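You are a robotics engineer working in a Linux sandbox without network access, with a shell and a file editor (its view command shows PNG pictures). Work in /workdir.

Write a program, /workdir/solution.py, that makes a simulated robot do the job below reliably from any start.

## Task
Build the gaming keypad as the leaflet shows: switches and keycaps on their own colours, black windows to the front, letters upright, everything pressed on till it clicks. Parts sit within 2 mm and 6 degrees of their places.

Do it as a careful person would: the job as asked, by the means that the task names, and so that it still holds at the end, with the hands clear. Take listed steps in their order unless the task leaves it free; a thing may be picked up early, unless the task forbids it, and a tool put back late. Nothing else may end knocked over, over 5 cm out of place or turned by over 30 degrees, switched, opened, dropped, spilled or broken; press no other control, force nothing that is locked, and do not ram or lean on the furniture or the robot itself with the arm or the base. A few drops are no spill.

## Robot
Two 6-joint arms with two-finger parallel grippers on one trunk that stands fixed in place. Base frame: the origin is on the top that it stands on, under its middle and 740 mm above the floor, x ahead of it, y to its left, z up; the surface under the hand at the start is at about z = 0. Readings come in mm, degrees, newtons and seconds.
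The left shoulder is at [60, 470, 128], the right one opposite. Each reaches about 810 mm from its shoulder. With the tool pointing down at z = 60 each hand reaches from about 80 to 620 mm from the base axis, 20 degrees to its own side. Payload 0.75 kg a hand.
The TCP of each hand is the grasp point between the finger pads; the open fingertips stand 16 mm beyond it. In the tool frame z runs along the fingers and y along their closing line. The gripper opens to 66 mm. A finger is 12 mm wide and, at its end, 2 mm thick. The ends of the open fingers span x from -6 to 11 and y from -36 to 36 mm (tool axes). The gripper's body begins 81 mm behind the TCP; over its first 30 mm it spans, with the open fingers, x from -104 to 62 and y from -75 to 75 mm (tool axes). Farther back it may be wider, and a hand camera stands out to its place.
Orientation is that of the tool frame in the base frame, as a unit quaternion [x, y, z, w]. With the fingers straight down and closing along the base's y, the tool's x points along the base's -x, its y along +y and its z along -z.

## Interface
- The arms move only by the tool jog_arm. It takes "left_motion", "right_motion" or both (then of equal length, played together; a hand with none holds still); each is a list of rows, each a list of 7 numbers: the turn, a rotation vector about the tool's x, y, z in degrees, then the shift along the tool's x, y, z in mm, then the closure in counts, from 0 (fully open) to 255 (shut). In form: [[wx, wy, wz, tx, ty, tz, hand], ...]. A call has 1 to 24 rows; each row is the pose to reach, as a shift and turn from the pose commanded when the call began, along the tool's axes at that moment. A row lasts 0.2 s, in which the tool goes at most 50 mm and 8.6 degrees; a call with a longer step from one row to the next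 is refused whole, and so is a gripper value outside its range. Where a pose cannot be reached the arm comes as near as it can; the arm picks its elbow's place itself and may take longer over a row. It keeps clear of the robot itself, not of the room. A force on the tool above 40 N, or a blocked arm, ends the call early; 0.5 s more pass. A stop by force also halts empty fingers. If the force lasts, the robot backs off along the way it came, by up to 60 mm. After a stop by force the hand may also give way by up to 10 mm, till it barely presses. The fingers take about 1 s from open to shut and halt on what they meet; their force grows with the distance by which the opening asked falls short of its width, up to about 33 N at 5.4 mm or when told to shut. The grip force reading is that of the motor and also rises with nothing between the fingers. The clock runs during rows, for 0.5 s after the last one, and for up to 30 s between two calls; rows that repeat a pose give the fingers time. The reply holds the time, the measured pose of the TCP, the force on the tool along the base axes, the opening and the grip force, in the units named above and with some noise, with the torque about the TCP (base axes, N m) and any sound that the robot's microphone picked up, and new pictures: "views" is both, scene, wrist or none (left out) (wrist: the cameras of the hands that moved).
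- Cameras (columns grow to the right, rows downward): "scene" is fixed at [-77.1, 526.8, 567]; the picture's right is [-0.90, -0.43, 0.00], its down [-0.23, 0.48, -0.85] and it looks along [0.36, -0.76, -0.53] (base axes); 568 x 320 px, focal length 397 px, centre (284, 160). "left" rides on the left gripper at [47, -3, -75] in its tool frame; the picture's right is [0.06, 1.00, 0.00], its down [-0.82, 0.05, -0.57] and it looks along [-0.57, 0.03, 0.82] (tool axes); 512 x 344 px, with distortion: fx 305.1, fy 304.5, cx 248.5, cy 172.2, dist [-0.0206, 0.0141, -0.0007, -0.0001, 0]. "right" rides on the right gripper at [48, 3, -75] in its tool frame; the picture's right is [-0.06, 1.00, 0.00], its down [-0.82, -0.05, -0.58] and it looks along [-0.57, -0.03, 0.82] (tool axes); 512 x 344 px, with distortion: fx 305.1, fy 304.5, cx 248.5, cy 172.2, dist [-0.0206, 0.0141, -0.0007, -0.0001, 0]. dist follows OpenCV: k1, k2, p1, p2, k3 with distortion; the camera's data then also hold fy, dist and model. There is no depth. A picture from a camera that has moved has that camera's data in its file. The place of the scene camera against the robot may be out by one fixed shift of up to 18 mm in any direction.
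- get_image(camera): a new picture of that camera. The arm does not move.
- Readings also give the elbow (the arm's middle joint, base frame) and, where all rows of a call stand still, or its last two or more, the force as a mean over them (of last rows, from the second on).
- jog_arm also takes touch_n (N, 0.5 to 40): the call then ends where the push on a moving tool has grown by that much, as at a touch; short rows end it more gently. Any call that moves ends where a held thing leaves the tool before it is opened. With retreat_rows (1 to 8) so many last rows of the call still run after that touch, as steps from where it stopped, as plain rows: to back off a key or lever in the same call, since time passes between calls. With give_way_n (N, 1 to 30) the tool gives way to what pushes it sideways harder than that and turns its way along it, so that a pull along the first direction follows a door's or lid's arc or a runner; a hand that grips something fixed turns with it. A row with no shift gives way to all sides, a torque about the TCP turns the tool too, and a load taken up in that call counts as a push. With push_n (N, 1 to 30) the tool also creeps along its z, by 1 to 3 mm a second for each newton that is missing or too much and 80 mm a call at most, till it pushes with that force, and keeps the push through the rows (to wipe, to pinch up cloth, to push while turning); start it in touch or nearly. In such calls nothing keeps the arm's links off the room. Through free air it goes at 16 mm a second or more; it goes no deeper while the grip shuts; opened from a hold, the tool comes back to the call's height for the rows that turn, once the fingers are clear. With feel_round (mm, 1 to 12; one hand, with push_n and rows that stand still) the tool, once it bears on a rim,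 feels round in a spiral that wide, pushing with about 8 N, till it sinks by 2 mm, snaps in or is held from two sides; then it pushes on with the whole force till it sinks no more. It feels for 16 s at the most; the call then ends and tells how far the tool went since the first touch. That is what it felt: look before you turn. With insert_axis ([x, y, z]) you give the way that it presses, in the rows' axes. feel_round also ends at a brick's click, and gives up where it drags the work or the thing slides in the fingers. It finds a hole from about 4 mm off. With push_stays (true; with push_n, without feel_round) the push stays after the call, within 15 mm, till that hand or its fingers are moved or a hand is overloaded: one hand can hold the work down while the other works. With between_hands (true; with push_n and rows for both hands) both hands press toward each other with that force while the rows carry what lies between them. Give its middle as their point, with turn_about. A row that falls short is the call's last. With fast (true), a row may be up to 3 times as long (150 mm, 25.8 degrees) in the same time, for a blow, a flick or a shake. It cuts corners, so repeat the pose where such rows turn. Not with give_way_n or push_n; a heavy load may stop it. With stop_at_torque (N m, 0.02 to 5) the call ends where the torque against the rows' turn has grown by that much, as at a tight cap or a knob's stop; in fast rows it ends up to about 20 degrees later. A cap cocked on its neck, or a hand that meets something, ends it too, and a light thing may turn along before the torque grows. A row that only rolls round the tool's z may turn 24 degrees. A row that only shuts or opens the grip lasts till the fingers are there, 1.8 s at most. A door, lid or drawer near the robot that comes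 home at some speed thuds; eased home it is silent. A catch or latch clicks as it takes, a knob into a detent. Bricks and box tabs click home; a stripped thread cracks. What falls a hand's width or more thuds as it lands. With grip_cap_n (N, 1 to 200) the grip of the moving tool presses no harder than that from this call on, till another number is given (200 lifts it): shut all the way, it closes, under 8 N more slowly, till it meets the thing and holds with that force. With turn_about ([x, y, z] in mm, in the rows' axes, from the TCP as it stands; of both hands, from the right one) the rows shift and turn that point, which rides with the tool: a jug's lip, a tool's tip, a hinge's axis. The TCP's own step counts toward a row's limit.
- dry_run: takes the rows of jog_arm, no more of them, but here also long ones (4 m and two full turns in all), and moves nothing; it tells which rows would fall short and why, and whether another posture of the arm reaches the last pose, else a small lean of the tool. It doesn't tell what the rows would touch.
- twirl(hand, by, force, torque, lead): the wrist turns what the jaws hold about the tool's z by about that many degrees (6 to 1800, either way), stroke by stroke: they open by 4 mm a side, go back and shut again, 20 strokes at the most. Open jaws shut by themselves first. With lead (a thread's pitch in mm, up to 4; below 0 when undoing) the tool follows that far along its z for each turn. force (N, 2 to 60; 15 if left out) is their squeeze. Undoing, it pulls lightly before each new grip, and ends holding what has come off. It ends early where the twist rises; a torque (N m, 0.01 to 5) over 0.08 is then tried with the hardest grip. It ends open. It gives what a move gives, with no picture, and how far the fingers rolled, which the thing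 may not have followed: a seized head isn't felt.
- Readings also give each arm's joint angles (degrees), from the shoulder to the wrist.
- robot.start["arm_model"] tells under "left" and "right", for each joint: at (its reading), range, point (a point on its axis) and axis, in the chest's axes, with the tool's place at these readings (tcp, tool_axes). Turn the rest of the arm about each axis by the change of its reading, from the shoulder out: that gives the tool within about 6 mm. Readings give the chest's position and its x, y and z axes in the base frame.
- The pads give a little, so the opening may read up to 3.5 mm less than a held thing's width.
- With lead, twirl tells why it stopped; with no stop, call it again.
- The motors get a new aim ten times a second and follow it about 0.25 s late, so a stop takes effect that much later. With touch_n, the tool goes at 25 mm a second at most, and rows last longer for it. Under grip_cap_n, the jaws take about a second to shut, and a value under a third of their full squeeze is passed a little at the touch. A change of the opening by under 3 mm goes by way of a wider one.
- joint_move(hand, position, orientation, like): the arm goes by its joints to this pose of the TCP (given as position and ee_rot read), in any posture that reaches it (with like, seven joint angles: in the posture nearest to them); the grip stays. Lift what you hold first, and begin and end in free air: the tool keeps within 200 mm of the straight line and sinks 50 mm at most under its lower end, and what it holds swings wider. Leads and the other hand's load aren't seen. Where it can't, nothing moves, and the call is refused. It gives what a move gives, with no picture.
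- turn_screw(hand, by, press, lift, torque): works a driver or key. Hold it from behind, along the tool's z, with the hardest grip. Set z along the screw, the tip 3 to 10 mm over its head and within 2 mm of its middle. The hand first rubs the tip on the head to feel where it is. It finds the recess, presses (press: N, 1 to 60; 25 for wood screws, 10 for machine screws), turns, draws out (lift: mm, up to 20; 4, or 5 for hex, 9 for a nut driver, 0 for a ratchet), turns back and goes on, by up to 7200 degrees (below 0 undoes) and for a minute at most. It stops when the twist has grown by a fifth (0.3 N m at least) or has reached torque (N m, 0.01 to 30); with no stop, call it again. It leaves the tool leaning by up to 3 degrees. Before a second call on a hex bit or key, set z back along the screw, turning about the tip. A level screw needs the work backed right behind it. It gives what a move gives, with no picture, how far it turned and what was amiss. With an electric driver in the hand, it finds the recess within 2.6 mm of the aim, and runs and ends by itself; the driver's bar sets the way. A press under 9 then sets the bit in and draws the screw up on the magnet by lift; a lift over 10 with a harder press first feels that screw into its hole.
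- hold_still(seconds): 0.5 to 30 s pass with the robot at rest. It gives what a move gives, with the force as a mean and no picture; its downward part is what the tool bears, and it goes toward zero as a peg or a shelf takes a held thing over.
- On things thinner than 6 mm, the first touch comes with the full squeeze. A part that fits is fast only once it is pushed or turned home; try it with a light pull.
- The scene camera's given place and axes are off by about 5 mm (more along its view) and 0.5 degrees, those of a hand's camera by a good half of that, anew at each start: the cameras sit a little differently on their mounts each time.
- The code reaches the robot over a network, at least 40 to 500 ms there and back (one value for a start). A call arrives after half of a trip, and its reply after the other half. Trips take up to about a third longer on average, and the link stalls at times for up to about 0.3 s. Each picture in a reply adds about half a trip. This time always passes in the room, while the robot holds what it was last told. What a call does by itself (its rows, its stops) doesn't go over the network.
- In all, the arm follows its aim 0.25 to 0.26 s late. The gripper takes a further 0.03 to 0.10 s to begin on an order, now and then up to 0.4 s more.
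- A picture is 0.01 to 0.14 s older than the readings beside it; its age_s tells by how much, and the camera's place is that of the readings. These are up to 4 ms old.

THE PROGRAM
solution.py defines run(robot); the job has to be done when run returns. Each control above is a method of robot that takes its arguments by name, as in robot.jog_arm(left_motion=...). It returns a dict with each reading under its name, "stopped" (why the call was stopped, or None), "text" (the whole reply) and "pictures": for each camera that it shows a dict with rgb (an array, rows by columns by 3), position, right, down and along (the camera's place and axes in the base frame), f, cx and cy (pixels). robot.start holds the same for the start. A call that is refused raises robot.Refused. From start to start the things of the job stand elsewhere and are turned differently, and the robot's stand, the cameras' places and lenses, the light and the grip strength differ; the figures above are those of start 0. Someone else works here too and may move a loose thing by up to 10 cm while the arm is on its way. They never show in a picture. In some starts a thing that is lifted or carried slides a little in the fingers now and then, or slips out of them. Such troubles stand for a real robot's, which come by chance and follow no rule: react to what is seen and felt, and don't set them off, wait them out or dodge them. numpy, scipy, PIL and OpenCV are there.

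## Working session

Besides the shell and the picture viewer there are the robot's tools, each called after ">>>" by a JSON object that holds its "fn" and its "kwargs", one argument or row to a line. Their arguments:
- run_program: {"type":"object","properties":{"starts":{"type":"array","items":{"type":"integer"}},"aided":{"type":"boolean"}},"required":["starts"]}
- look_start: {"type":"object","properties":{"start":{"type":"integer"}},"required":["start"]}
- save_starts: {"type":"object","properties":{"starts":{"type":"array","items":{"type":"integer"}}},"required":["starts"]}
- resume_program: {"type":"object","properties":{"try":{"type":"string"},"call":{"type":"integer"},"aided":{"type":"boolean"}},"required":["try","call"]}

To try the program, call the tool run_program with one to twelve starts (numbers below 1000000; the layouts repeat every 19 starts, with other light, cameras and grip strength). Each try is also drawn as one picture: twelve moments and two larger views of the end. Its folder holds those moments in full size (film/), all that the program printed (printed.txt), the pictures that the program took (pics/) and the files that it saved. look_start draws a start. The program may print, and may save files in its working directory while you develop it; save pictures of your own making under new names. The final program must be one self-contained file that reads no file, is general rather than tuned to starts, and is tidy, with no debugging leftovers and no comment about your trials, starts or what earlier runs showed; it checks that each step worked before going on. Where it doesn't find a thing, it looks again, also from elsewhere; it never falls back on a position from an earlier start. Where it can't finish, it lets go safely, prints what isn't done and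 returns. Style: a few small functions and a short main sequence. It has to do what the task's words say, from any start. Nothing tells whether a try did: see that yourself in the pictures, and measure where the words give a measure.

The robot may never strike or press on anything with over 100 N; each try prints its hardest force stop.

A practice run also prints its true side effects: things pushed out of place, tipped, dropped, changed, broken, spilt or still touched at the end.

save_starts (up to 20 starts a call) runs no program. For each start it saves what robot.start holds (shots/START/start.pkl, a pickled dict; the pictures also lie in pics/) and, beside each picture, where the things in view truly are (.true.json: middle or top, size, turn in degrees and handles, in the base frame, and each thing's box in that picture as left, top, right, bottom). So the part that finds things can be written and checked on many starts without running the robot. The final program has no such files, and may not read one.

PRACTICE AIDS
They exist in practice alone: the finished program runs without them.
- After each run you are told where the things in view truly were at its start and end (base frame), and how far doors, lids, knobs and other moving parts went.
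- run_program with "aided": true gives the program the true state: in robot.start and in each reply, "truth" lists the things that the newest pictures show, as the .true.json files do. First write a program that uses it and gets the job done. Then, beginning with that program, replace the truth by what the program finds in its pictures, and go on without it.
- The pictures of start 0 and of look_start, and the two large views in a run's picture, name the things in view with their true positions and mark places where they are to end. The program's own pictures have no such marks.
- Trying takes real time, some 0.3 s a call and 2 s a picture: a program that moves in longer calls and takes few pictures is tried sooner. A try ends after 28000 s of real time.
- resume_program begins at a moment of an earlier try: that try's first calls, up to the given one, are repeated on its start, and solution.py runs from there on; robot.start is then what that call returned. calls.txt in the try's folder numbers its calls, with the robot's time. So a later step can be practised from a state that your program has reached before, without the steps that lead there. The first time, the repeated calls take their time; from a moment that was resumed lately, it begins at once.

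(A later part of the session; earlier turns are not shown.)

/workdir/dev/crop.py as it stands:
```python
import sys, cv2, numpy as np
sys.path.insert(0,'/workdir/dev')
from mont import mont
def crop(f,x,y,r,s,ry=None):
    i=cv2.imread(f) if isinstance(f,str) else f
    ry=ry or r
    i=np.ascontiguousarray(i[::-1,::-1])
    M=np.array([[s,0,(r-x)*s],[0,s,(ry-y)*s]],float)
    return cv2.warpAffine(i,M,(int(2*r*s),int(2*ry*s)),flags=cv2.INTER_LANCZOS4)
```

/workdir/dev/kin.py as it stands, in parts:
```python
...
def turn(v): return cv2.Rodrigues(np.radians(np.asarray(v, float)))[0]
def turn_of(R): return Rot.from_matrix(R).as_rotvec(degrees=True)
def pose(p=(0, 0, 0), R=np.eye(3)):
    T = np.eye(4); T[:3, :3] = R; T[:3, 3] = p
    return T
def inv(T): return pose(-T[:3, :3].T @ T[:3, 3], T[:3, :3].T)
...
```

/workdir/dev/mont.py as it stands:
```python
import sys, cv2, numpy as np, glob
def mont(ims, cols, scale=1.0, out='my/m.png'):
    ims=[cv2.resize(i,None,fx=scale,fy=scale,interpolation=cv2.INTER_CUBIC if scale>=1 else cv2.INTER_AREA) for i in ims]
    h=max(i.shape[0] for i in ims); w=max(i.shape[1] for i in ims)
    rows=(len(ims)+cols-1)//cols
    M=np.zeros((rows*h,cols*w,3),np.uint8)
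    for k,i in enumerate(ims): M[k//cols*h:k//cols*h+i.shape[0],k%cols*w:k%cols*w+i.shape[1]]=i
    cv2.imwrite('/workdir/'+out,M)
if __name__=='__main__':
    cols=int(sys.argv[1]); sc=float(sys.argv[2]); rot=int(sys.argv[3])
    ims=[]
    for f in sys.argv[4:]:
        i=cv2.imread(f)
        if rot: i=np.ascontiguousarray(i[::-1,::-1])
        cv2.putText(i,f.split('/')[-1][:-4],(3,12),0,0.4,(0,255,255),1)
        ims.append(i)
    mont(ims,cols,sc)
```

>>> {"fn": "run_program", "kwargs": {
  "starts": [3]
}}

```text
start 3: the program crashed; ended at 44 s after 28 calls; force stops 0; side effects: pad cap green is still touched; picture: runs/007_start3/film.png
truly, at the start (base frame, mm): keypad case middle [243.0, 56.0, 23.0], turned -89.0 degrees; red key switch middle [222.0, 255.0, 14.0], turned -89.0 degrees; yellow key switch middle [269.0, 233.0, 14.0], turned -89.0 degrees; green key switch middle [224.0, 165.0, 14.0], turned -89.0 degrees; blue key switch middle [270.0, 188.0, 14.0], turned -89.0 degrees; white key switch middle [208.0, 214.0, 14.0], turned -9.0 degrees; red keycap middle [277.0, -76.0, 11.0], turned -89.0 degrees; yellow keycap middle [228.0, -42.0, 11.0], turned 96.0 degrees; green keycap middle [278.0, -121.0, 11.0], turned -89.0 degrees; blue keycap middle [231.0, -145.0, 11.0], turned -89.0 degrees; white keycap middle [213.0, -105.0, 11.0], turned -148.0 degrees; keypad top frame middle [325.0, 57.0, 17.0], turned -89.0 degrees; volume knob middle [280.0, 150.0, 14.0], turned 176.0 degrees; small beige work board middle [281.0, 56.0, 7.0], turned -89.0 degrees; keypad leaflet middle [528.0, 74.0, 133.0], turned -96.0 degrees; red t-shirt middle [463.0, 413.0, 44.0]
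truly, at the end (base frame, mm): keypad case middle [243.0, 56.0, 23.0], turned -89.0 degrees; red key switch middle [222.0, 255.0, 14.0], turned -89.0 degrees; yellow key switch middle [269.0, 233.0, 14.0], turned -89.0 degrees; green key switch middle [277.0, 29.0, 14.0], turned -28.0 degrees; blue key switch middle [270.0, 188.0, 14.0], turned -89.0 degrees; white key switch middle [208.0, 214.0, 14.0], turned -9.0 degrees; red keycap middle [277.0, -76.0, 11.0], turned -89.0 degrees; yellow keycap middle [228.0, -42.0, 11.0], turned 96.0 degrees; green keycap middle [255.0, -24.0, 73.0], turned -94.0 degrees; blue keycap middle [231.0, -145.0, 11.0], turned -89.0 degrees; white keycap middle [213.0, -105.0, 11.0], turned -148.0 degrees; keypad top frame middle [325.0, 57.0, 17.0], turned -89.0 degrees; volume knob middle [280.0, 150.0, 14.0], turned 176.0 degrees; small beige work board middle [281.0, 56.0, 7.0], turned -89.0 degrees; keypad leaflet middle [528.0, 74.0, 133.0], turned -96.0 degrees; red t-shirt middle [463.0, 413.0, 44.0]
[226.66 175.65  15.  ]
[227.3  176.17  15.  ]
[227.8 176.4  28.4] 35.3
t: 26.8
left_position: [227.4, 176.2, 27.9]
left_ee_rot: [0.71, 0.705, -0.001, 0.001]
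left_wrist_force: [-0.2, -1.8, 4.2]
left_mean force: [0.34, -0.71, 3.15]
left_wrist_torque: [0.01, 0.1, 0.01]
left_width: 14.3
left_gripper_force: 26.7
left_joint angles: [60.3, 8.7, 0.0, 120.1, 0.0, 51.2, -30.1]
left_elbow: [110.8, 382.0, 416.1]
right_position: [249.5, -201.9, 142.5]
right_ee_rot: [-0.001, 1.0, 
[ 276.49 -113.9    12.  ]
[ 276.48 -113.02   12.  ]
[ 277.4 -112.3   24.3] 34.8
17.3
Traceback (most recent call last):
  File "solution.py", line 137, in run
    L.pic()
    ~~~~~^^
  File "solution.py", line 78, in pic
    return s.take(s.robot.get_image(camera=s.side))['pictures'][s.side]
           ~~~~~~^^^^^^^^^^^^^^^^^^^^^^^^^^^^^^^^^^
  File "solution.py", line 50, in take
    s.T = pose(r[s.side + '_position'], Rot.from_quat(r[s.side + '_ee_rot']).as_matrix())
               ~^^^^^^^^^^^^^^^^^^^^^^
KeyError: 'left_position'
```

```bash
cd /workdir; D=$(ls -d runs/* | tail -1); ls $D/pics/*.png | xargs -n1 basename | tr '\n' ' '; python3 dev/mont.py 4 0.9 1 $(ls $D/pics/*.png | grep -v 000_ | grep -v scene)
```

```text
000_left.png 000_right.png 000_scene.png 003_left.png 004_left.png 006_left.png 007_left.png 008_left.png 011_left.png 012_left.png 015_left.png 016_left.png 017_left.png 018_left.png 019_left.png 021_right.png 024_right.png 025_right.png 026_right.png 027_right.png 028_right.png 033_right.png 033_scene.png 034_left.png 
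```

View /workdir/my/m.png

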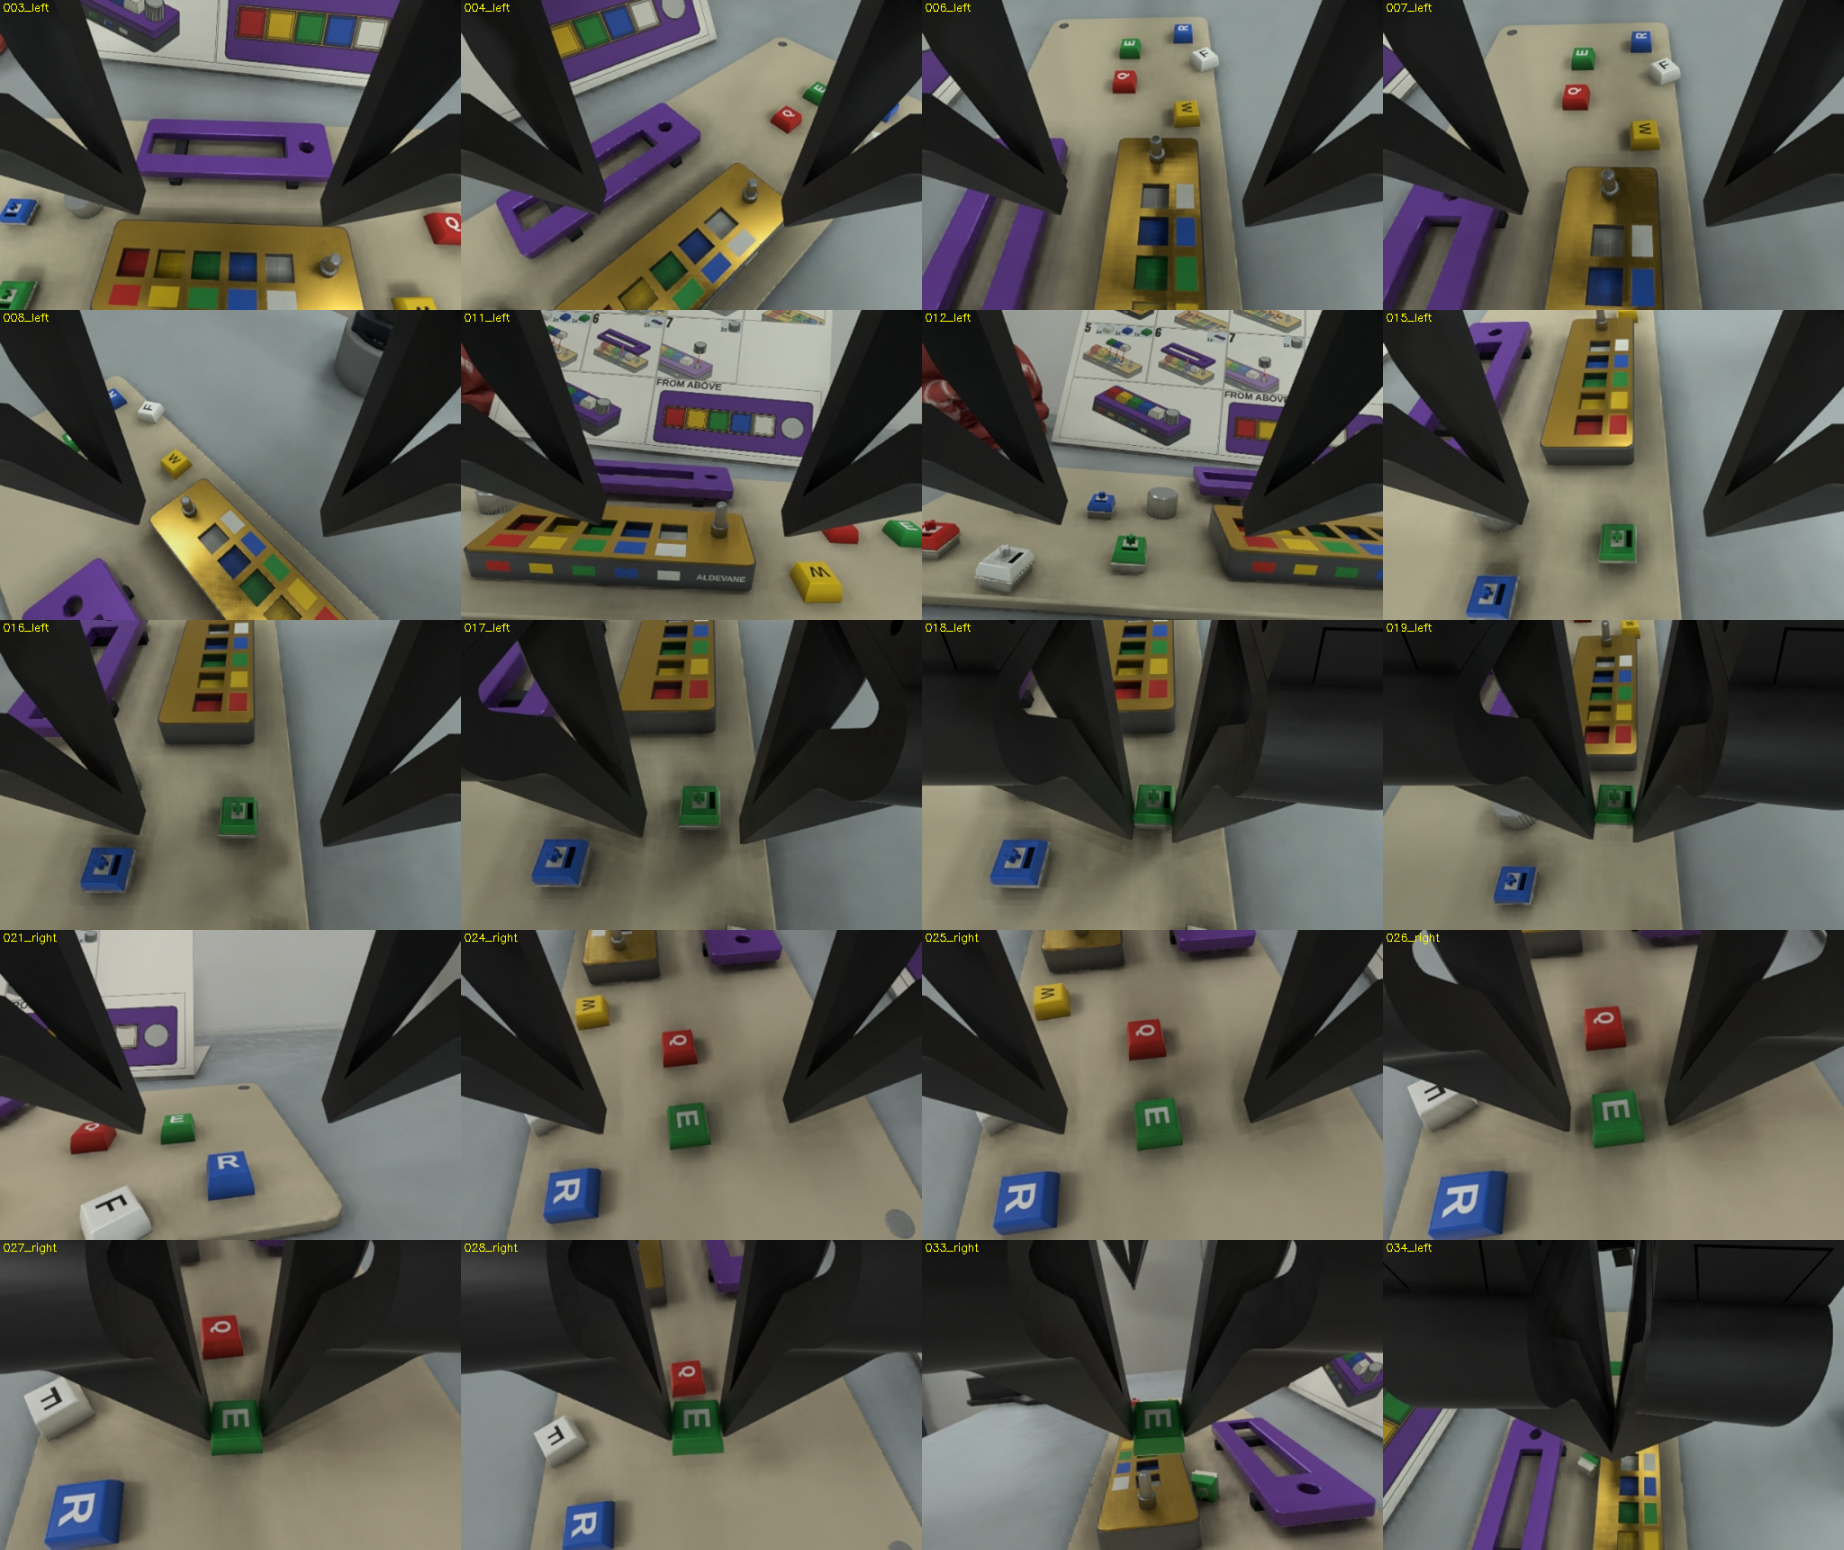

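```bash
cd /workdir; D=runs/007_start3; cat dev/kin.py > /tmp/a.py; cat >> /tmp/a.py <<'EOF'
d=pickle.load(open('runs/007_start3/log.pkl','rb'))
for i,e in enumerate(d['log']):
    r=e['r']; s=e['side']
    if i>12: print(i,s,r['t'],r[s+'_position'],r['left_width'],r['right_width'],r['left_gripper_force'],r[s+'_wrist_force'],e['qc'],r['stopped'],[k for k in r if k not in d['log'][0]['r'] and 'allow' not in k], r['text'].split('\n')[-1][:200] if 'chest axes' not in r['text'].split('\n')[-1] else '')
EOF
python3 /tmp/a.py; python3 -c "
import sys; sys.path.insert(0,'dev')
from crop import *
P='runs/007_start3/pics/'
mont([crop(P+'012_left.png',92,287,36,6),crop(P+'012_left.png',228,270,36,6),crop(P+'018_left.png',256,208,36,6),crop(P+'019_left.png',256,208,36,6),crop(P+'021_right.png',128,315,36,6),crop(P+'028_right.png',262,208,36,6),crop(P+'033_right.png',312,272,36,6),crop(P+'011_left.png',288,240,36,6)],4)"
```

```text
13 left 23.4 [225.6, 165.6, 47.1] 66.0 65.9 0.1 [0.1, 0.2, 1.2] [ 62.03   7.71 116.87   0.03  54.9  -27.98] None [] 
14 left 24.2 [227.2, 176.3, 35.4] 66.0 65.9 0.2 [0.6, -1.7, 0.6] [ 60.22   7.6  119.4   -0.06  52.48 -29.82] None [] 
15 left 25.8 [227.8, 176.4, 28.4] 35.3 65.9 0.1 [0.6, -0.6, 0.7] [ 60.47   8.56 119.97  -0.06  50.95 -29.96] None [] 
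16 left 26.8 [227.4, 176.2, 27.9] 14.3 65.9 26.7 [-0.2, -1.8, 4.2] [ 60.47   8.56 119.97  -0.06  50.95 -29.96] None ['left_mean force', 'right_mean force'] 
17 left 27.8 [226.6, 176.3, 60.8] 14.3 65.9 26.4 [0.3, 0.9, -1.3] [ 60.47   3.52 116.64  -0.05  57.54 -29.37] None [] 
18 right 29.6 [213.6, -143.0, 50.0] 14.3 65.9 27.2 [-0.2, 0.4, 1.7] [ 84.63   9.35 123.7  -49.19  53.96 117.18] None [] 
19 right 33.0 [279.1, -122.3, 89.1] 14.3 65.9 27.3 [-1.8, -2.9, -0.7] [ 57.74  14.43  96.51   0.1   68.   -32.31] None [] 
20 right 34.0 [279.6, -120.3, 45.3] 14.3 65.9 26.8 [0.3, 0.6, 2.2] [ 58.25  18.13 101.27   0.09  60.08 -32.22] None [] 
21 right 34.8 [276.3, -114.4, 34.4] 14.3 65.9 27.1 [-2.0, -2.1, 0.6] [ 58.99  19.93  99.77   0.03  58.95 -31.01] None [] 
22 right 36.2 [277.4, -112.3, 24.3] 14.3 34.8 26.9 [0.5, 0.6, 1.5] [ 59.06  21.13 101.11  -0.13  57.24 -30.95] None [] 
23 right 37.4 [277.4, -112.5, 24.1] 14.3 17.3 27.3 [0.5, 1.2, 1.8] [ 59.06  21.13 101.11  -0.13  57.24 -30.95] None ['left_mean force', 'right_mean force'] 
24 right 38.5 [276.5, -113.2, 58.1] 14.3 17.3 27.4 [-0.6, -0.1, -1.3] [ 58.74  16.55  97.71   0.09  63.44 -31.16] None [] 
25 left 39.9 [247.5, 79.4, 148.0] 0.3 17.3 21.1 [-0.8, 3.0, -0.5] [ 64.32  15.38  83.17  -0.04  80.39 -25.7 ] None ['heard'] heard: thud
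26 left 40.7 [246.5, 80.2, 147.4] 0.3 17.3 21.4 [-2.5, 3.1, -1.0] [ 54.47  -1.06 116.41  48.    33.2  -69.65] stopped in row 2 (left hand): the held thing left the tool; the commanded pose is now the measured one ['stopped in row 2 (left hand)'] stopped in row 2 (left hand): the held thing left the tool; the commanded pose is now the measured one
27 right 41.7 [262.1, -80.6, 103.1] 0.3 17.3 20.8 [-2.2, -2.3, -0.8] [ 65.43  18.92  77.88   0.05  82.15 -24.59] None ['right hand out of reach, approached as far as the arm can'] 
28 right 43.6 [255.8, -30.1, 85.1] 0.3 17.3 21.1 [0.6, 8.9, -6.2] [ 58.94   6.95 108.08  45.27  30.52 -64.05] None [] 
```

View /workdir/my/m.png

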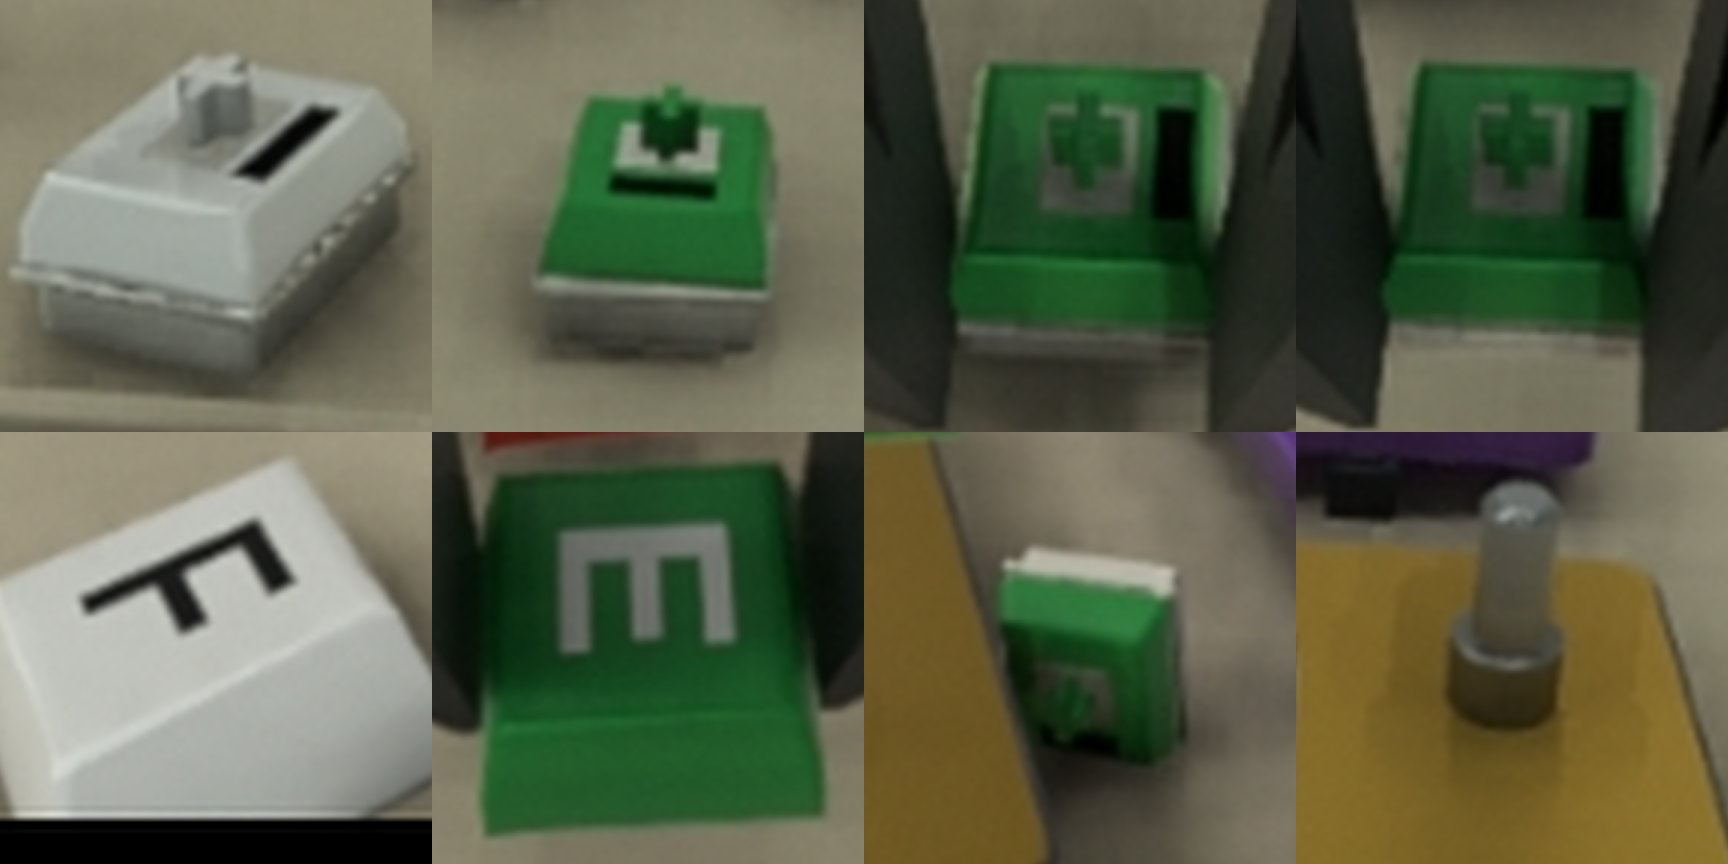

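```bash
cd /workdir; cat > dev/rect.py <<'EOF'
import sys; sys.path.insert(0,'/workdir/dev')
from kin import *
from crop import *
def load(f):
    j=json.load(open(f[:-4]+'.json')); im=cv2.imread(f)
    K=np.array([[j['f'],0,j['cx']],[0,j['fy'],j['cy']],[0,0,1]])
    return cv2.undistort(im,K,np.array(j['dist'])),K,j
im,K,j=load('runs/003_start3/pics/008_left.png')
# rough corners in the rotated, 1.8x montage
def u(x,y): return [511-(x-922)/1.8, 343-y/1.8]
img=np.array([u(1022,571),u(1619,599),u(1587,408),u(1092,387)],float)
obj=np.array([[-66,-24,0],[66,-24,0],[66,24,0],[-66,24,0]],float)
img=cv2.undistortPoints(img[:,None],K,np.array(j['dist']),P=K)[:,0]
ok,rv,tv=cv2.solvePnP(obj,img,K,None,flags=cv2.SOLVEPNP_IPPE)
R=cv2.Rodrigues(rv)[0]; H=K@np.c_[R[:,:2],tv]
s=10
A=np.array([[1/s,0,-72],[0,-1/s,30],[0,0,1]])
o=cv2.warpPerspective(im,H@A,(144*s,60*s),flags=cv2.INTER_CUBIC|cv2.WARP_INVERSE_MAP)
for x in range(-70,71,10): cv2.line(o,((x+72)*s,0),((x+72)*s,15),(255,255,255)); cv2.putText(o,str(x),((x+72)*s,30),0,.4,(255,255,255))
for y in range(-25,26,5): cv2.line(o,(0,(30-y)*s),(15,(30-y)*s),(255,255,255)); cv2.putText(o,str(y),(18,(30-y)*s),0,.4,(255,255,255))
cv2.imwrite('my/m.png',o)
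print(tv.T, turn_of(np.array([j['right'],j['down'],j['along']]).T@R))
EOF
python3 dev/rect.py
```

```text
[[ 14.53 -42.43 134.16]] [ -4.52   6.97 -87.64]
```

View /workdir/my/m.png

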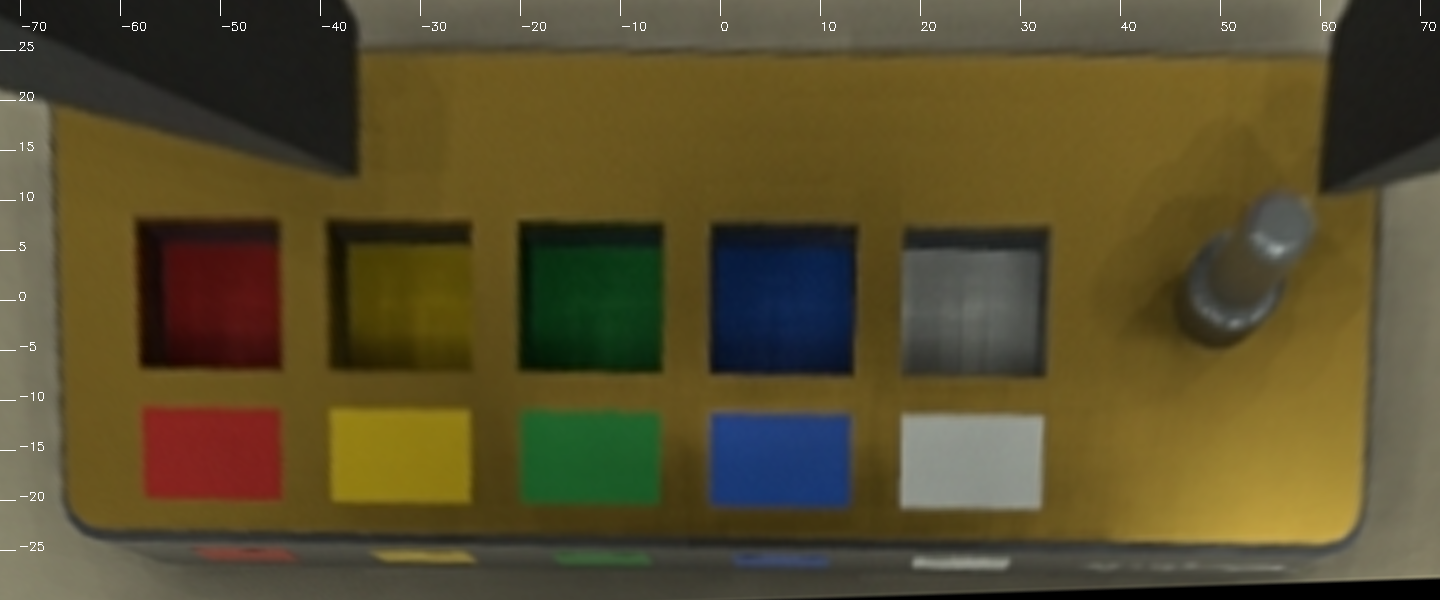

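```bash
cd /workdir; cat > dev/vis.py <<'EOF'
HUES = {'red': 0, 'yellow': 50, 'gold': 43, 'green': 132, 'blue': 222, 'purple': 272}
TONES = ['any', 'black', 'white', 'grey', 'dark', *HUES]
def smooth(x, low, high): return np.clip((x - low) / (high - low), 0, 1)
def likeness(rgb, tone):
    """How much each pixel looks like a tone, from 0 to 1."""
    top, low = rgb.max(-1), rgb.min(-1)
    strength = (top - low) / (top + 12)
    if tone in HUES:
        r, g, b = rgb[..., 0], rgb[..., 1], rgb[..., 2]
        hue = np.degrees(np.arctan2(1.732 * (g - b), 2 * r - g - b))
        off = np.abs((hue - HUES[tone] + 180) % 360 - 180)
        return smooth(off, 30, 16) * smooth(strength, 0.25, 0.42)
    if tone == 'any':
        return np.ones_like(top)
    if tone == 'black':
        return smooth(top, 130, 70)
    return smooth(strength, 0.55, 0.3)
def box(w, d, x=0, y=0, r=0):
    """Outline of a rectangle, with corners rounded by r."""
    pts = []
    for k, (sx, sy) in enumerate([(1, 1), (-1, 1), (-1, -1), (1, -1)]):
        for a in np.radians(90 * k + np.array([0, 30, 60, 90] if r else [0])):
            pts.append([x + sx * (w / 2 - r) + r * np.cos(a), y + sy * (d / 2 - r) + r * np.sin(a)])
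    return np.array(pts)
def disc(d, x=0, y=0, n=24):
    a = np.arange(n) * 2 * np.pi / n
    return np.c_[x + d / 2 * np.cos(a), y + d / 2 * np.sin(a)]
def lift(outline, z): return np.c_[outline, np.broadcast_to(z, len(outline))]
def flat(outline, z, tone, level): return [(lift(np.array(outline, float), z), tone, level)]
def solid(low, z0, high, z1, tone, top=None):
    a, b, level = lift(low, z0), lift(high, z1), (np.mean(z0) + np.mean(z1)) / 2
    sides = [(np.array([a[k - 1], a[k], b[k], b[k - 1]]), tone, level) for k in range(len(a))]
    return sides + [(a[::-1], tone, level), (b, top or tone, level)]
class Shape:
    def __init__(s, faces, spacing, counts=None):
        s.corners = np.vstack([f[0] for f in faces])
        s.ends = np.cumsum([len(f[0]) for f in faces])
        s.tones = np.array([TONES.index(f[1]) for f in faces])
        s.levels = np.array([f[2] for f in faces])
        s.anchors = np.array([f[0][0] for f in faces])
        after = np.vstack([np.roll(f[0], -1, 0) for f in faces])
        owner = np.repeat(np.arange(len(faces)), [len(f[0]) for f in faces])
        s.normals = np.add.reduceat(np.cross(s.corners, after), np.r_[0, s.ends[:-1]])
        s.normals /= np.linalg.norm(s.normals, axis=1)[:, None]
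        side = after - s.corners
        length = np.linalg.norm(side, axis=1)
        s.counts = counts = np.round(length / spacing).astype(int) if counts is None else counts
        k = np.repeat(np.arange(len(side)), counts)
        share = np.concatenate([(np.arange(n) + 0.5) / n for n in counts if n])
        s.points, s.tangents, s.owner = s.corners[k] + side[k] * share[:, None], side[k] / length[k, None], owner[k]
def carry(T, P): return np.asarray(P, float) @ T[:3, :3].T + T[:3, 3]
class View:
    def __init__(s, picture, eye=None):
        s.f = np.array([picture['f'], picture.get('fy', picture['f'])]); s.c = np.array([picture['cx'], picture['cy']])
        K = np.array([[s.f[0], 0, s.c[0]], [0, s.f[1], s.c[1]], [0, 0, 1]])
        rgb = np.ascontiguousarray(picture['rgb'], np.float32)
        s.size = rgb.shape[1::-1]
        maps = cv2.initUndistortRectifyMap(K, np.array(picture.get('dist', [0.] * 5), float), None, K, s.size, cv2.CV_32FC1)
        s.rgb = cv2.remap(rgb, *maps, cv2.INTER_CUBIC, borderMode=cv2.BORDER_REPLICATE).clip(0, 255)
        s.eye = pose(picture['position'], Rot.from_matrix(np.array([picture['right'], picture['down'], picture['along']]).T).as_matrix()) if eye is None else eye
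    def project(s, P):
        c = carry(inv(s.eye), P)
        return c[..., :2] / np.maximum(c[..., 2:], 5) * s.f + s.c
    def on_level(s, uv, z):
        d = s.eye[:3, :3] @ np.r_[(np.array(uv) - s.c) / s.f, 1]
        return s.eye[:3, 3] + d * (z - s.eye[2, 3]) / min(d[2], -0.05)
    def draw(s, items, zoom=2):
        """Which face shows at each pixel; later items cover earlier ones."""
        labels = np.zeros((s.size[1] * zoom, s.size[0] * zoom), np.uint16)
        tones, normals = [np.zeros(1, int)], [np.zeros((1, 3))]
        first, firsts = 1, []
        for shape, T in items:
            eye = carry(inv(T), s.eye[:3, 3])
            uv = np.round(((s.project(carry(T, shape.corners)) + 0.5) * zoom - 0.5) * 16).astype(np.int32)
            polygons = np.split(uv, shape.ends[:-1])
            facing = ((eye - shape.anchors) * shape.normals).sum(1) > 0
            for k in np.argsort(-np.abs(shape.levels - eye[2]), kind='stable'):
                if facing[k]:
                    cv2.fillPoly(labels, [polygons[k]], int(first + k), shift=4)
            firsts.append(first); first += len(shape.tones)
            tones.append(shape.tones); normals.append(shape.normals @ T[:3, :3].T)
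        return labels, firsts, np.concatenate(tones), np.vstack(normals)
    def spots(s, shape, T, k):
        P = carry(T, shape.points[k])
        uv = s.project(P)
        d = s.project(P + 0.1 * shape.tangents[k] @ T[:3, :3].T) - uv
        d /= np.linalg.norm(d, axis=1)[:, None] + 1e-9
        return uv, np.c_[-d[:, 1], d[:, 0]]
    def contour(s, shape, T, behind=(), before=()):
        """The edge points that should show, with the tones inside and outside of each."""
        labels, firsts, tones, normals = s.draw([*behind, (shape, T), *before])
        first = firsts[len(behind)]
        uv, out = s.spots(shape, T, slice(None))
        at = np.round((uv[:, None] + out[:, None] * np.array([-1.7, -0.8, 0.8, 1.7])[:, None] + 0.5) * 2 - 0.5).astype(int)
        inside = ((uv > 3) & (uv < np.array(s.size) - 4)).all(1)
        at[~inside] = 0
        seen = labels[at[..., 1], at[..., 0]].astype(int)
        own, tone = shape.owner + first, tones[seen]
        mine = (seen >= first) & (seen < first + len(shape.tones))
        flush = (normals[seen[:, 1]] * normals[own]).sum(1) > 0.85
        facing = ((carry(inv(T), s.eye[:3, 3]) - shape.anchors) * shape.normals).sum(1) > 0
        keep = inside & facing[shape.owner] & mine[:, 1] & flush & (tone[:, 1] == tones[own]) & (tone[:, 0] == tone[:, 1]) & (tone[:, 2] == tone[:, 3])
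        keep &= (seen[:, 2:] < first + len(shape.tones)).all(1)
        keep &= (tone[:, 2] != tone[:, 1]) | ~mine[:, 2]
        k = np.flatnonzero(keep)
        return k, tone[k, 1], tone[k, 2]
    def profiles(s, uv, out, inner, outer, reach):
        """For each edge point, how well each place along its normal suits that edge."""
        t = np.arange(-reach - 2, reach + 2.01, 0.5)
        at = uv[:, None] + out[:, None] * t[:, None]
        along = out[:, None, ::-1] * [1, -1]
        line = sum(cv2.remap(s.rgb, (at + k * along).astype(np.float32), None, cv2.INTER_LINEAR, borderMode=cv2.BORDER_REPLICATE) for k in (-0.8, 0, 0.8)) / 3
        step = line[:, 5:-3] - line[:, 3:-5]
        slope = np.sqrt((step ** 2).mean(-1))
        a, b = line[:, 1:-7], line[:, 7:-1]
        suit = slope / (slope + 5)
        for tone in set(inner) | set(outer):
            name = TONES[tone]
            for rows, near, far, other, sign in ((inner == tone, a, b, outer, 1), (outer == tone, b, a, inner, -1)):
                if name != 'any' and rows.any():
                    suit[rows] *= 0.1 + 0.9 * likeness(near[rows], name)
                    if name == 'black':
                        suit[rows] *= np.where((sign * step[rows].sum(-1) > 0) | (other[rows] == tone)[:, None], 1, 0.1)
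                    elif name in HUES:
                        suit[rows] *= 1 - 0.6 * likeness(far[rows], name) * (other[rows] <= 4)[:, None]
        peak = np.zeros_like(slope, bool)
        peak[:, 1:-1] = (slope[:, 1:-1] >= slope[:, :-2]) & (slope[:, 1:-1] > slope[:, 2:])
        return t[4:-4], suit * peak, slope
    def match(s, uv, out, inner, outer, reach):
        t, suit, slope = s.profiles(uv, out, inner, outer, reach)
        j = (suit * np.exp(-(t / reach) ** 2)).argmax(1).clip(1, len(t) - 2)
        i = np.arange(len(j))
        l, m, r = slope[i, j - 1], slope[i, j], slope[i, j + 1]
        return t[j] + 0.5 * np.clip(0.5 * (r - l) / (2 * m - l - r + 1e-6), -0.5, 0.5), suit[i, j]
def moved(T, d): return pose(T[:3, 3] + d[:3], turn(d[3:]) @ T[:3, :3])
def offset(A, B): return np.r_[A[:3, 3] - B[:3, 3], turn_of(A[:3, :3] @ B[:3, :3].T)]
def fit(view, shape, T, spread, behind=(), before=(), reaches=(8, 5, 3, 2, 2), prior=None):
    prior = T if prior is None else prior
    stiff = np.diag(1 / np.array(spread, float) ** 2)
    for reach in reaches:
        k, inner, outer = view.contour(shape, T, behind, before)
        if len(k) < 8:
            return T, 0.0, stiff
        uv, out = view.spots(shape, T, k)
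        shift, suit = view.match(uv, out, inner, outer, reach)
        goal = (uv * out).sum(1) + shift
        for _ in range(4):
            P = carry(T, shape.points[k])
            c = carry(inv(view.eye), P)
            miss = goal - (view.project(P) * out).sum(1)
            g = out * view.f / c[:, 2:]
            g = np.c_[g, -(g * c[:, :2]).sum(1) / c[:, 2]] @ view.eye[:3, :3].T
            J = np.c_[g, np.radians(np.cross(P - T[:3, 3], g))]
            w = suit / (1 + (miss / (0.3 * reach)) ** 2) / (0.3 * reach) ** 2
            H = J.T @ (J * w[:, None]) + stiff
            T = moved(T, np.linalg.solve(H, J.T @ (w * miss) + stiff @ offset(prior, T)))
    return T, float(np.mean(smooth(suit, 0.1, 0.5) * np.exp(-(miss / 0.9) ** 2))), H
EOF
cat > dev/tools.py <<'EOF'
exec(open('/workdir/dev/kin.py').read()); exec(open('/workdir/dev/vis.py').read())
import sys; sys.path.insert(0,'/workdir/dev')
from mont import mont
def loadpic(f):
    j=json.load(open(f[:-4]+'.json')); j['rgb']=cv2.imread(f)[...,::-1]; return j
def overlay(view, items, zoom=2, roi=None, before=(), text=None):
    im=cv2.resize(view.rgb[...,::-1].astype(np.uint8),None,fx=zoom,fy=zoom,interpolation=cv2.INTER_CUBIC)
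    for n,(shape,T) in enumerate(items):
        k,inner,outer=view.contour(shape,T,items[:n],list(items[n+1:])+list(before))
        if not len(k): continue
        uv,out=view.spots(shape,T,k)
        for p in (uv+.5)*zoom-.5: cv2.circle(im,tuple(int(v) for v in np.round(p*4)),4,(255,0,255),-1,cv2.LINE_AA,2)
    if roi is not None:
        x,y,r=roi; im=cv2.getRectSubPix(im,(int(2*r*zoom),int(2*r*zoom)),(float(x*zoom),float(y*zoom)))
    im=np.ascontiguousarray(im[::-1,::-1])
    if text: cv2.putText(im,text,(3,14),0,.5,(0,255,255),1)
    return im
EOF
cat > dev/shapes_dev.py <<'EOF'
COLOURS=['red','yellow','green','blue','white']
def case_faces(p):
    o=box(p['L'],p['W'],r=p['r']); H=p['H']
    f=solid(o,-H,o,0,'dark')+flat(box(p['L']-2*p['rim'],p['W']-2*p['rim'],r=p['r']-p['rim']),0,'gold',-H/2)
    for i,c in enumerate(COLOURS):
        x=p['x0']+i*p['pitch']
        f+=flat(box(p['hole'],p['hole'],x,p['y0']),0,'any',-H/2)+flat(box(p['lw'],p['lh'],x,p['ly']),0,c,-H/2)
        o2=box(p['fw'],p['fh'],x,p['fz']); f+=[(np.c_[o2[:,0],np.full(4,-p['W']/2),o2[:,1]],c,-H/2)]
    f+=solid(disc(p['cd'],p['sx'],0,12),0,disc(p['cd'],p['sx'],0,12),p['ch'],'grey')+solid(disc(p['sd'],p['sx'],0,12),p['ch'],disc(p['sd'],p['sx'],0,12),p['sh'],'grey')
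    return f
CASE=dict(L=132,W=48,r=5,H=16,rim=.5,x0=-50.5,pitch=19.05,y0=0,hole=14.4,lw=14,lh=9,ly=-15.5,fw=10,fh=5,fz=-8,cd=9.5,ch=5,sx=50,sd=6.2,sh=18)
def switch_faces(p,c):
    f=solid(box(p['lo'],p['lo']),-p['d'],box(p['lo'],p['lo']),0,'white')+solid(box(p['fl'],p['fl']),0,box(p['fl'],p['fl']),p['ft'],'white')
    lv=(p['ft']+p['h'])/2
    f+=solid(box(p['b'],p['b']),p['ft'],box(p['tw'],p['td'],0,p['ty']),p['h'],c)
    f+=flat(box(p['gw'],p['gd'],0,p['gy']),p['h'],'white',lv)+flat(box(p['ww'],p['wd'],0,p['wy']),p['h'],'black',lv)
    for o in (box(p['sa'],p['sb']),box(p['sb'],p['sa'])): f+=solid(o,p['h'],o,p['st'],c)
    return f
SWITCH=dict(lo=13.8,d=5,fl=15.6,ft=.8,h=6,b=15.2,tw=12.6,td=12.6,ty=0,gw=6.4,gd=6.4,gy=0,ww=7.6,wd=2.2,wy=-5,sa=4.1,sb=1.3,st=9.6)
def cap_faces(p,c):
    top=box(p['tw'],p['td'],0,p['ty'])
    f=solid(box(p['b'],p['b']),0,top,p['h']+p['sl']*top[:,1],c)
    if c in LETTERS:
        for o,t in zip(LETTERS[c],('black' if c in('yellow','white') else 'white',c)):
            o=np.array(o,float); f+=flat(o,p['h']+p['sl']*o[:,1],t,f[0][2])
    return f
LETTERS={}
CAP=dict(b=18,tw=13.6,td=13.6,ty=0,h=9.6,sl=0)
def frame_faces(p):
    o=box(p['L'],p['W'],r=p['r'])
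    return solid(o,0,o,p['H'],'purple')+flat(box(p['ww'],p['wd'],p['wx']),p['H'],'any',p['H']/2)+flat(disc(p['hd'],p['hx'],0,12),p['H'],'any',p['H']/2)
FRAME=dict(L=132,W=48,r=5,H=8,ww=97,wd=20.5,wx=-12.4,hd=12,hx=50)
def knob_faces(p):
    return solid(disc(p['d']),0,disc(p['d']),p['h'],'grey')
KNOB=dict(d=20,h=15)
EOF
cat > /tmp/a.py <<'EOF'
exec(open('dev/tools.py').read()); exec(open('dev/shapes_dev.py').read())
import glob
case=Shape(case_faces(CASE),1.5)
Tc=pose([243,56,22],turn([0,0,-89]))
ims=[]
def search(view,shape,T,before=()):
    k,inner,outer=view.contour(shape,T,(),before)
    if len(k)<20: return T
    uv,out=view.spots(shape,T,k); R=45
    t,suit,_=view.profiles(uv,out,inner,outer,R)
    suit=cv2.dilate(suit.astype(np.float32),np.ones((1,9)))
    g=np.mgrid[-R:R+1:2,-R:R+1:2].reshape(2,-1).T; g=g[np.linalg.norm(g,axis=1)<R]
    sc=suit[np.arange(len(k)),np.round((g@out.T+R)*2).astype(int)].mean(1)
    d=g[sc.argmax()]; z=carry(inv(view.eye),T[:3,3])[2]
    return moved(T,np.r_[view.eye[:3,:2]@(d/view.f*z),0,0,0])
res={}
for f in ['003_start3/pics/007_left','003_start3/pics/008_left','003_start3/pics/009_left']+['007_start3/pics/%03d_left'%i for i in (3,4,6,7,8,11,12,15,16)]:
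    v=View(loadpic('runs/'+f+'.png')); t0=time.time()
    T=search(v,case,Tc)
    T,s,H=fit(v,case,T,[20,20,20,6,6,6],reaches=(10,8,6,4,3,2,2))
    print(f,round(s,2),offset(T,Tc),np.sqrt(np.diag(np.linalg.inv(H))),round(time.time()-t0,2))
    ims.append(overlay(v,[(case,T)],1.2)); res[f]=v.eye.copy(),T
mont(ims,3,1); pickle.dump(res,open('my/casefit.pkl','wb'))
EOF
python3 /tmp/a.py
```

```text
003_start3/pics/007_left 0.81 [-4.98  7.36 -3.29  0.76  2.85  0.03] [0.05 0.04 0.2  0.32 0.49 0.07] 0.25
003_start3/pics/008_left 0.7 [-1.33  7.16 -3.96  1.34  3.06  0.52] [0.03 0.03 0.11 0.16 0.16 0.04] 0.25
003_start3/pics/009_left 0.7 [-0.82  6.39 -4.06  1.52  2.97  0.51] [0.03 0.04 0.11 0.12 0.14 0.04] 0.28
007_start3/pics/003_left 0.81 [-2.55  5.11 -3.6   0.83  3.14  0.28] [0.04 0.03 0.14 0.23 0.4  0.06] 0.13
007_start3/pics/004_left 0.74 [-0.79  9.38 -3.99  0.85  1.25 -0.1 ] [0.06 0.06 0.28 0.36 0.27 0.08] 0.12
007_start3/pics/006_left 0.78 [ 2.65  8.35 -3.41  1.37  3.34  0.05] [0.03 0.08 0.27 0.24 0.39 0.08] 0.12
007_start3/pics/007_left 0.71 [ 2.78  6.19 -3.72  1.1   3.37  0.09] [0.05 0.07 0.33 0.41 0.38 0.11] 0.08
007_start3/pics/008_left 0.84 [ 3.09  7.6  -2.52  1.22  3.07 -0.35] [0.06 0.04 0.26 0.26 0.46 0.08] 0.14
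007_start3/pics/011_left 0.56 [ 6.75 12.88 -6.55  2.13  1.66  2.11] [0.07 0.03 0.06 0.07 0.12 0.08] 0.28
007_start3/pics/012_left 0.25 [ -5.92  15.93 -10.12   1.72   5.68   1.72] [0.3  0.11 0.16 0.16 0.19 0.28] 0.16
007_start3/pics/015_left 0.76 [ 4.16  7.64 -6.73  1.    2.27  0.73] [0.04 0.18 0.14 0.09 0.16 0.05] 0.17
007_start3/pics/016_left 0.76 [ 4.99  7.86 -5.87  0.84  2.    0.84] [0.04 0.19 0.12 0.09 0.16 0.05] 0.15
```

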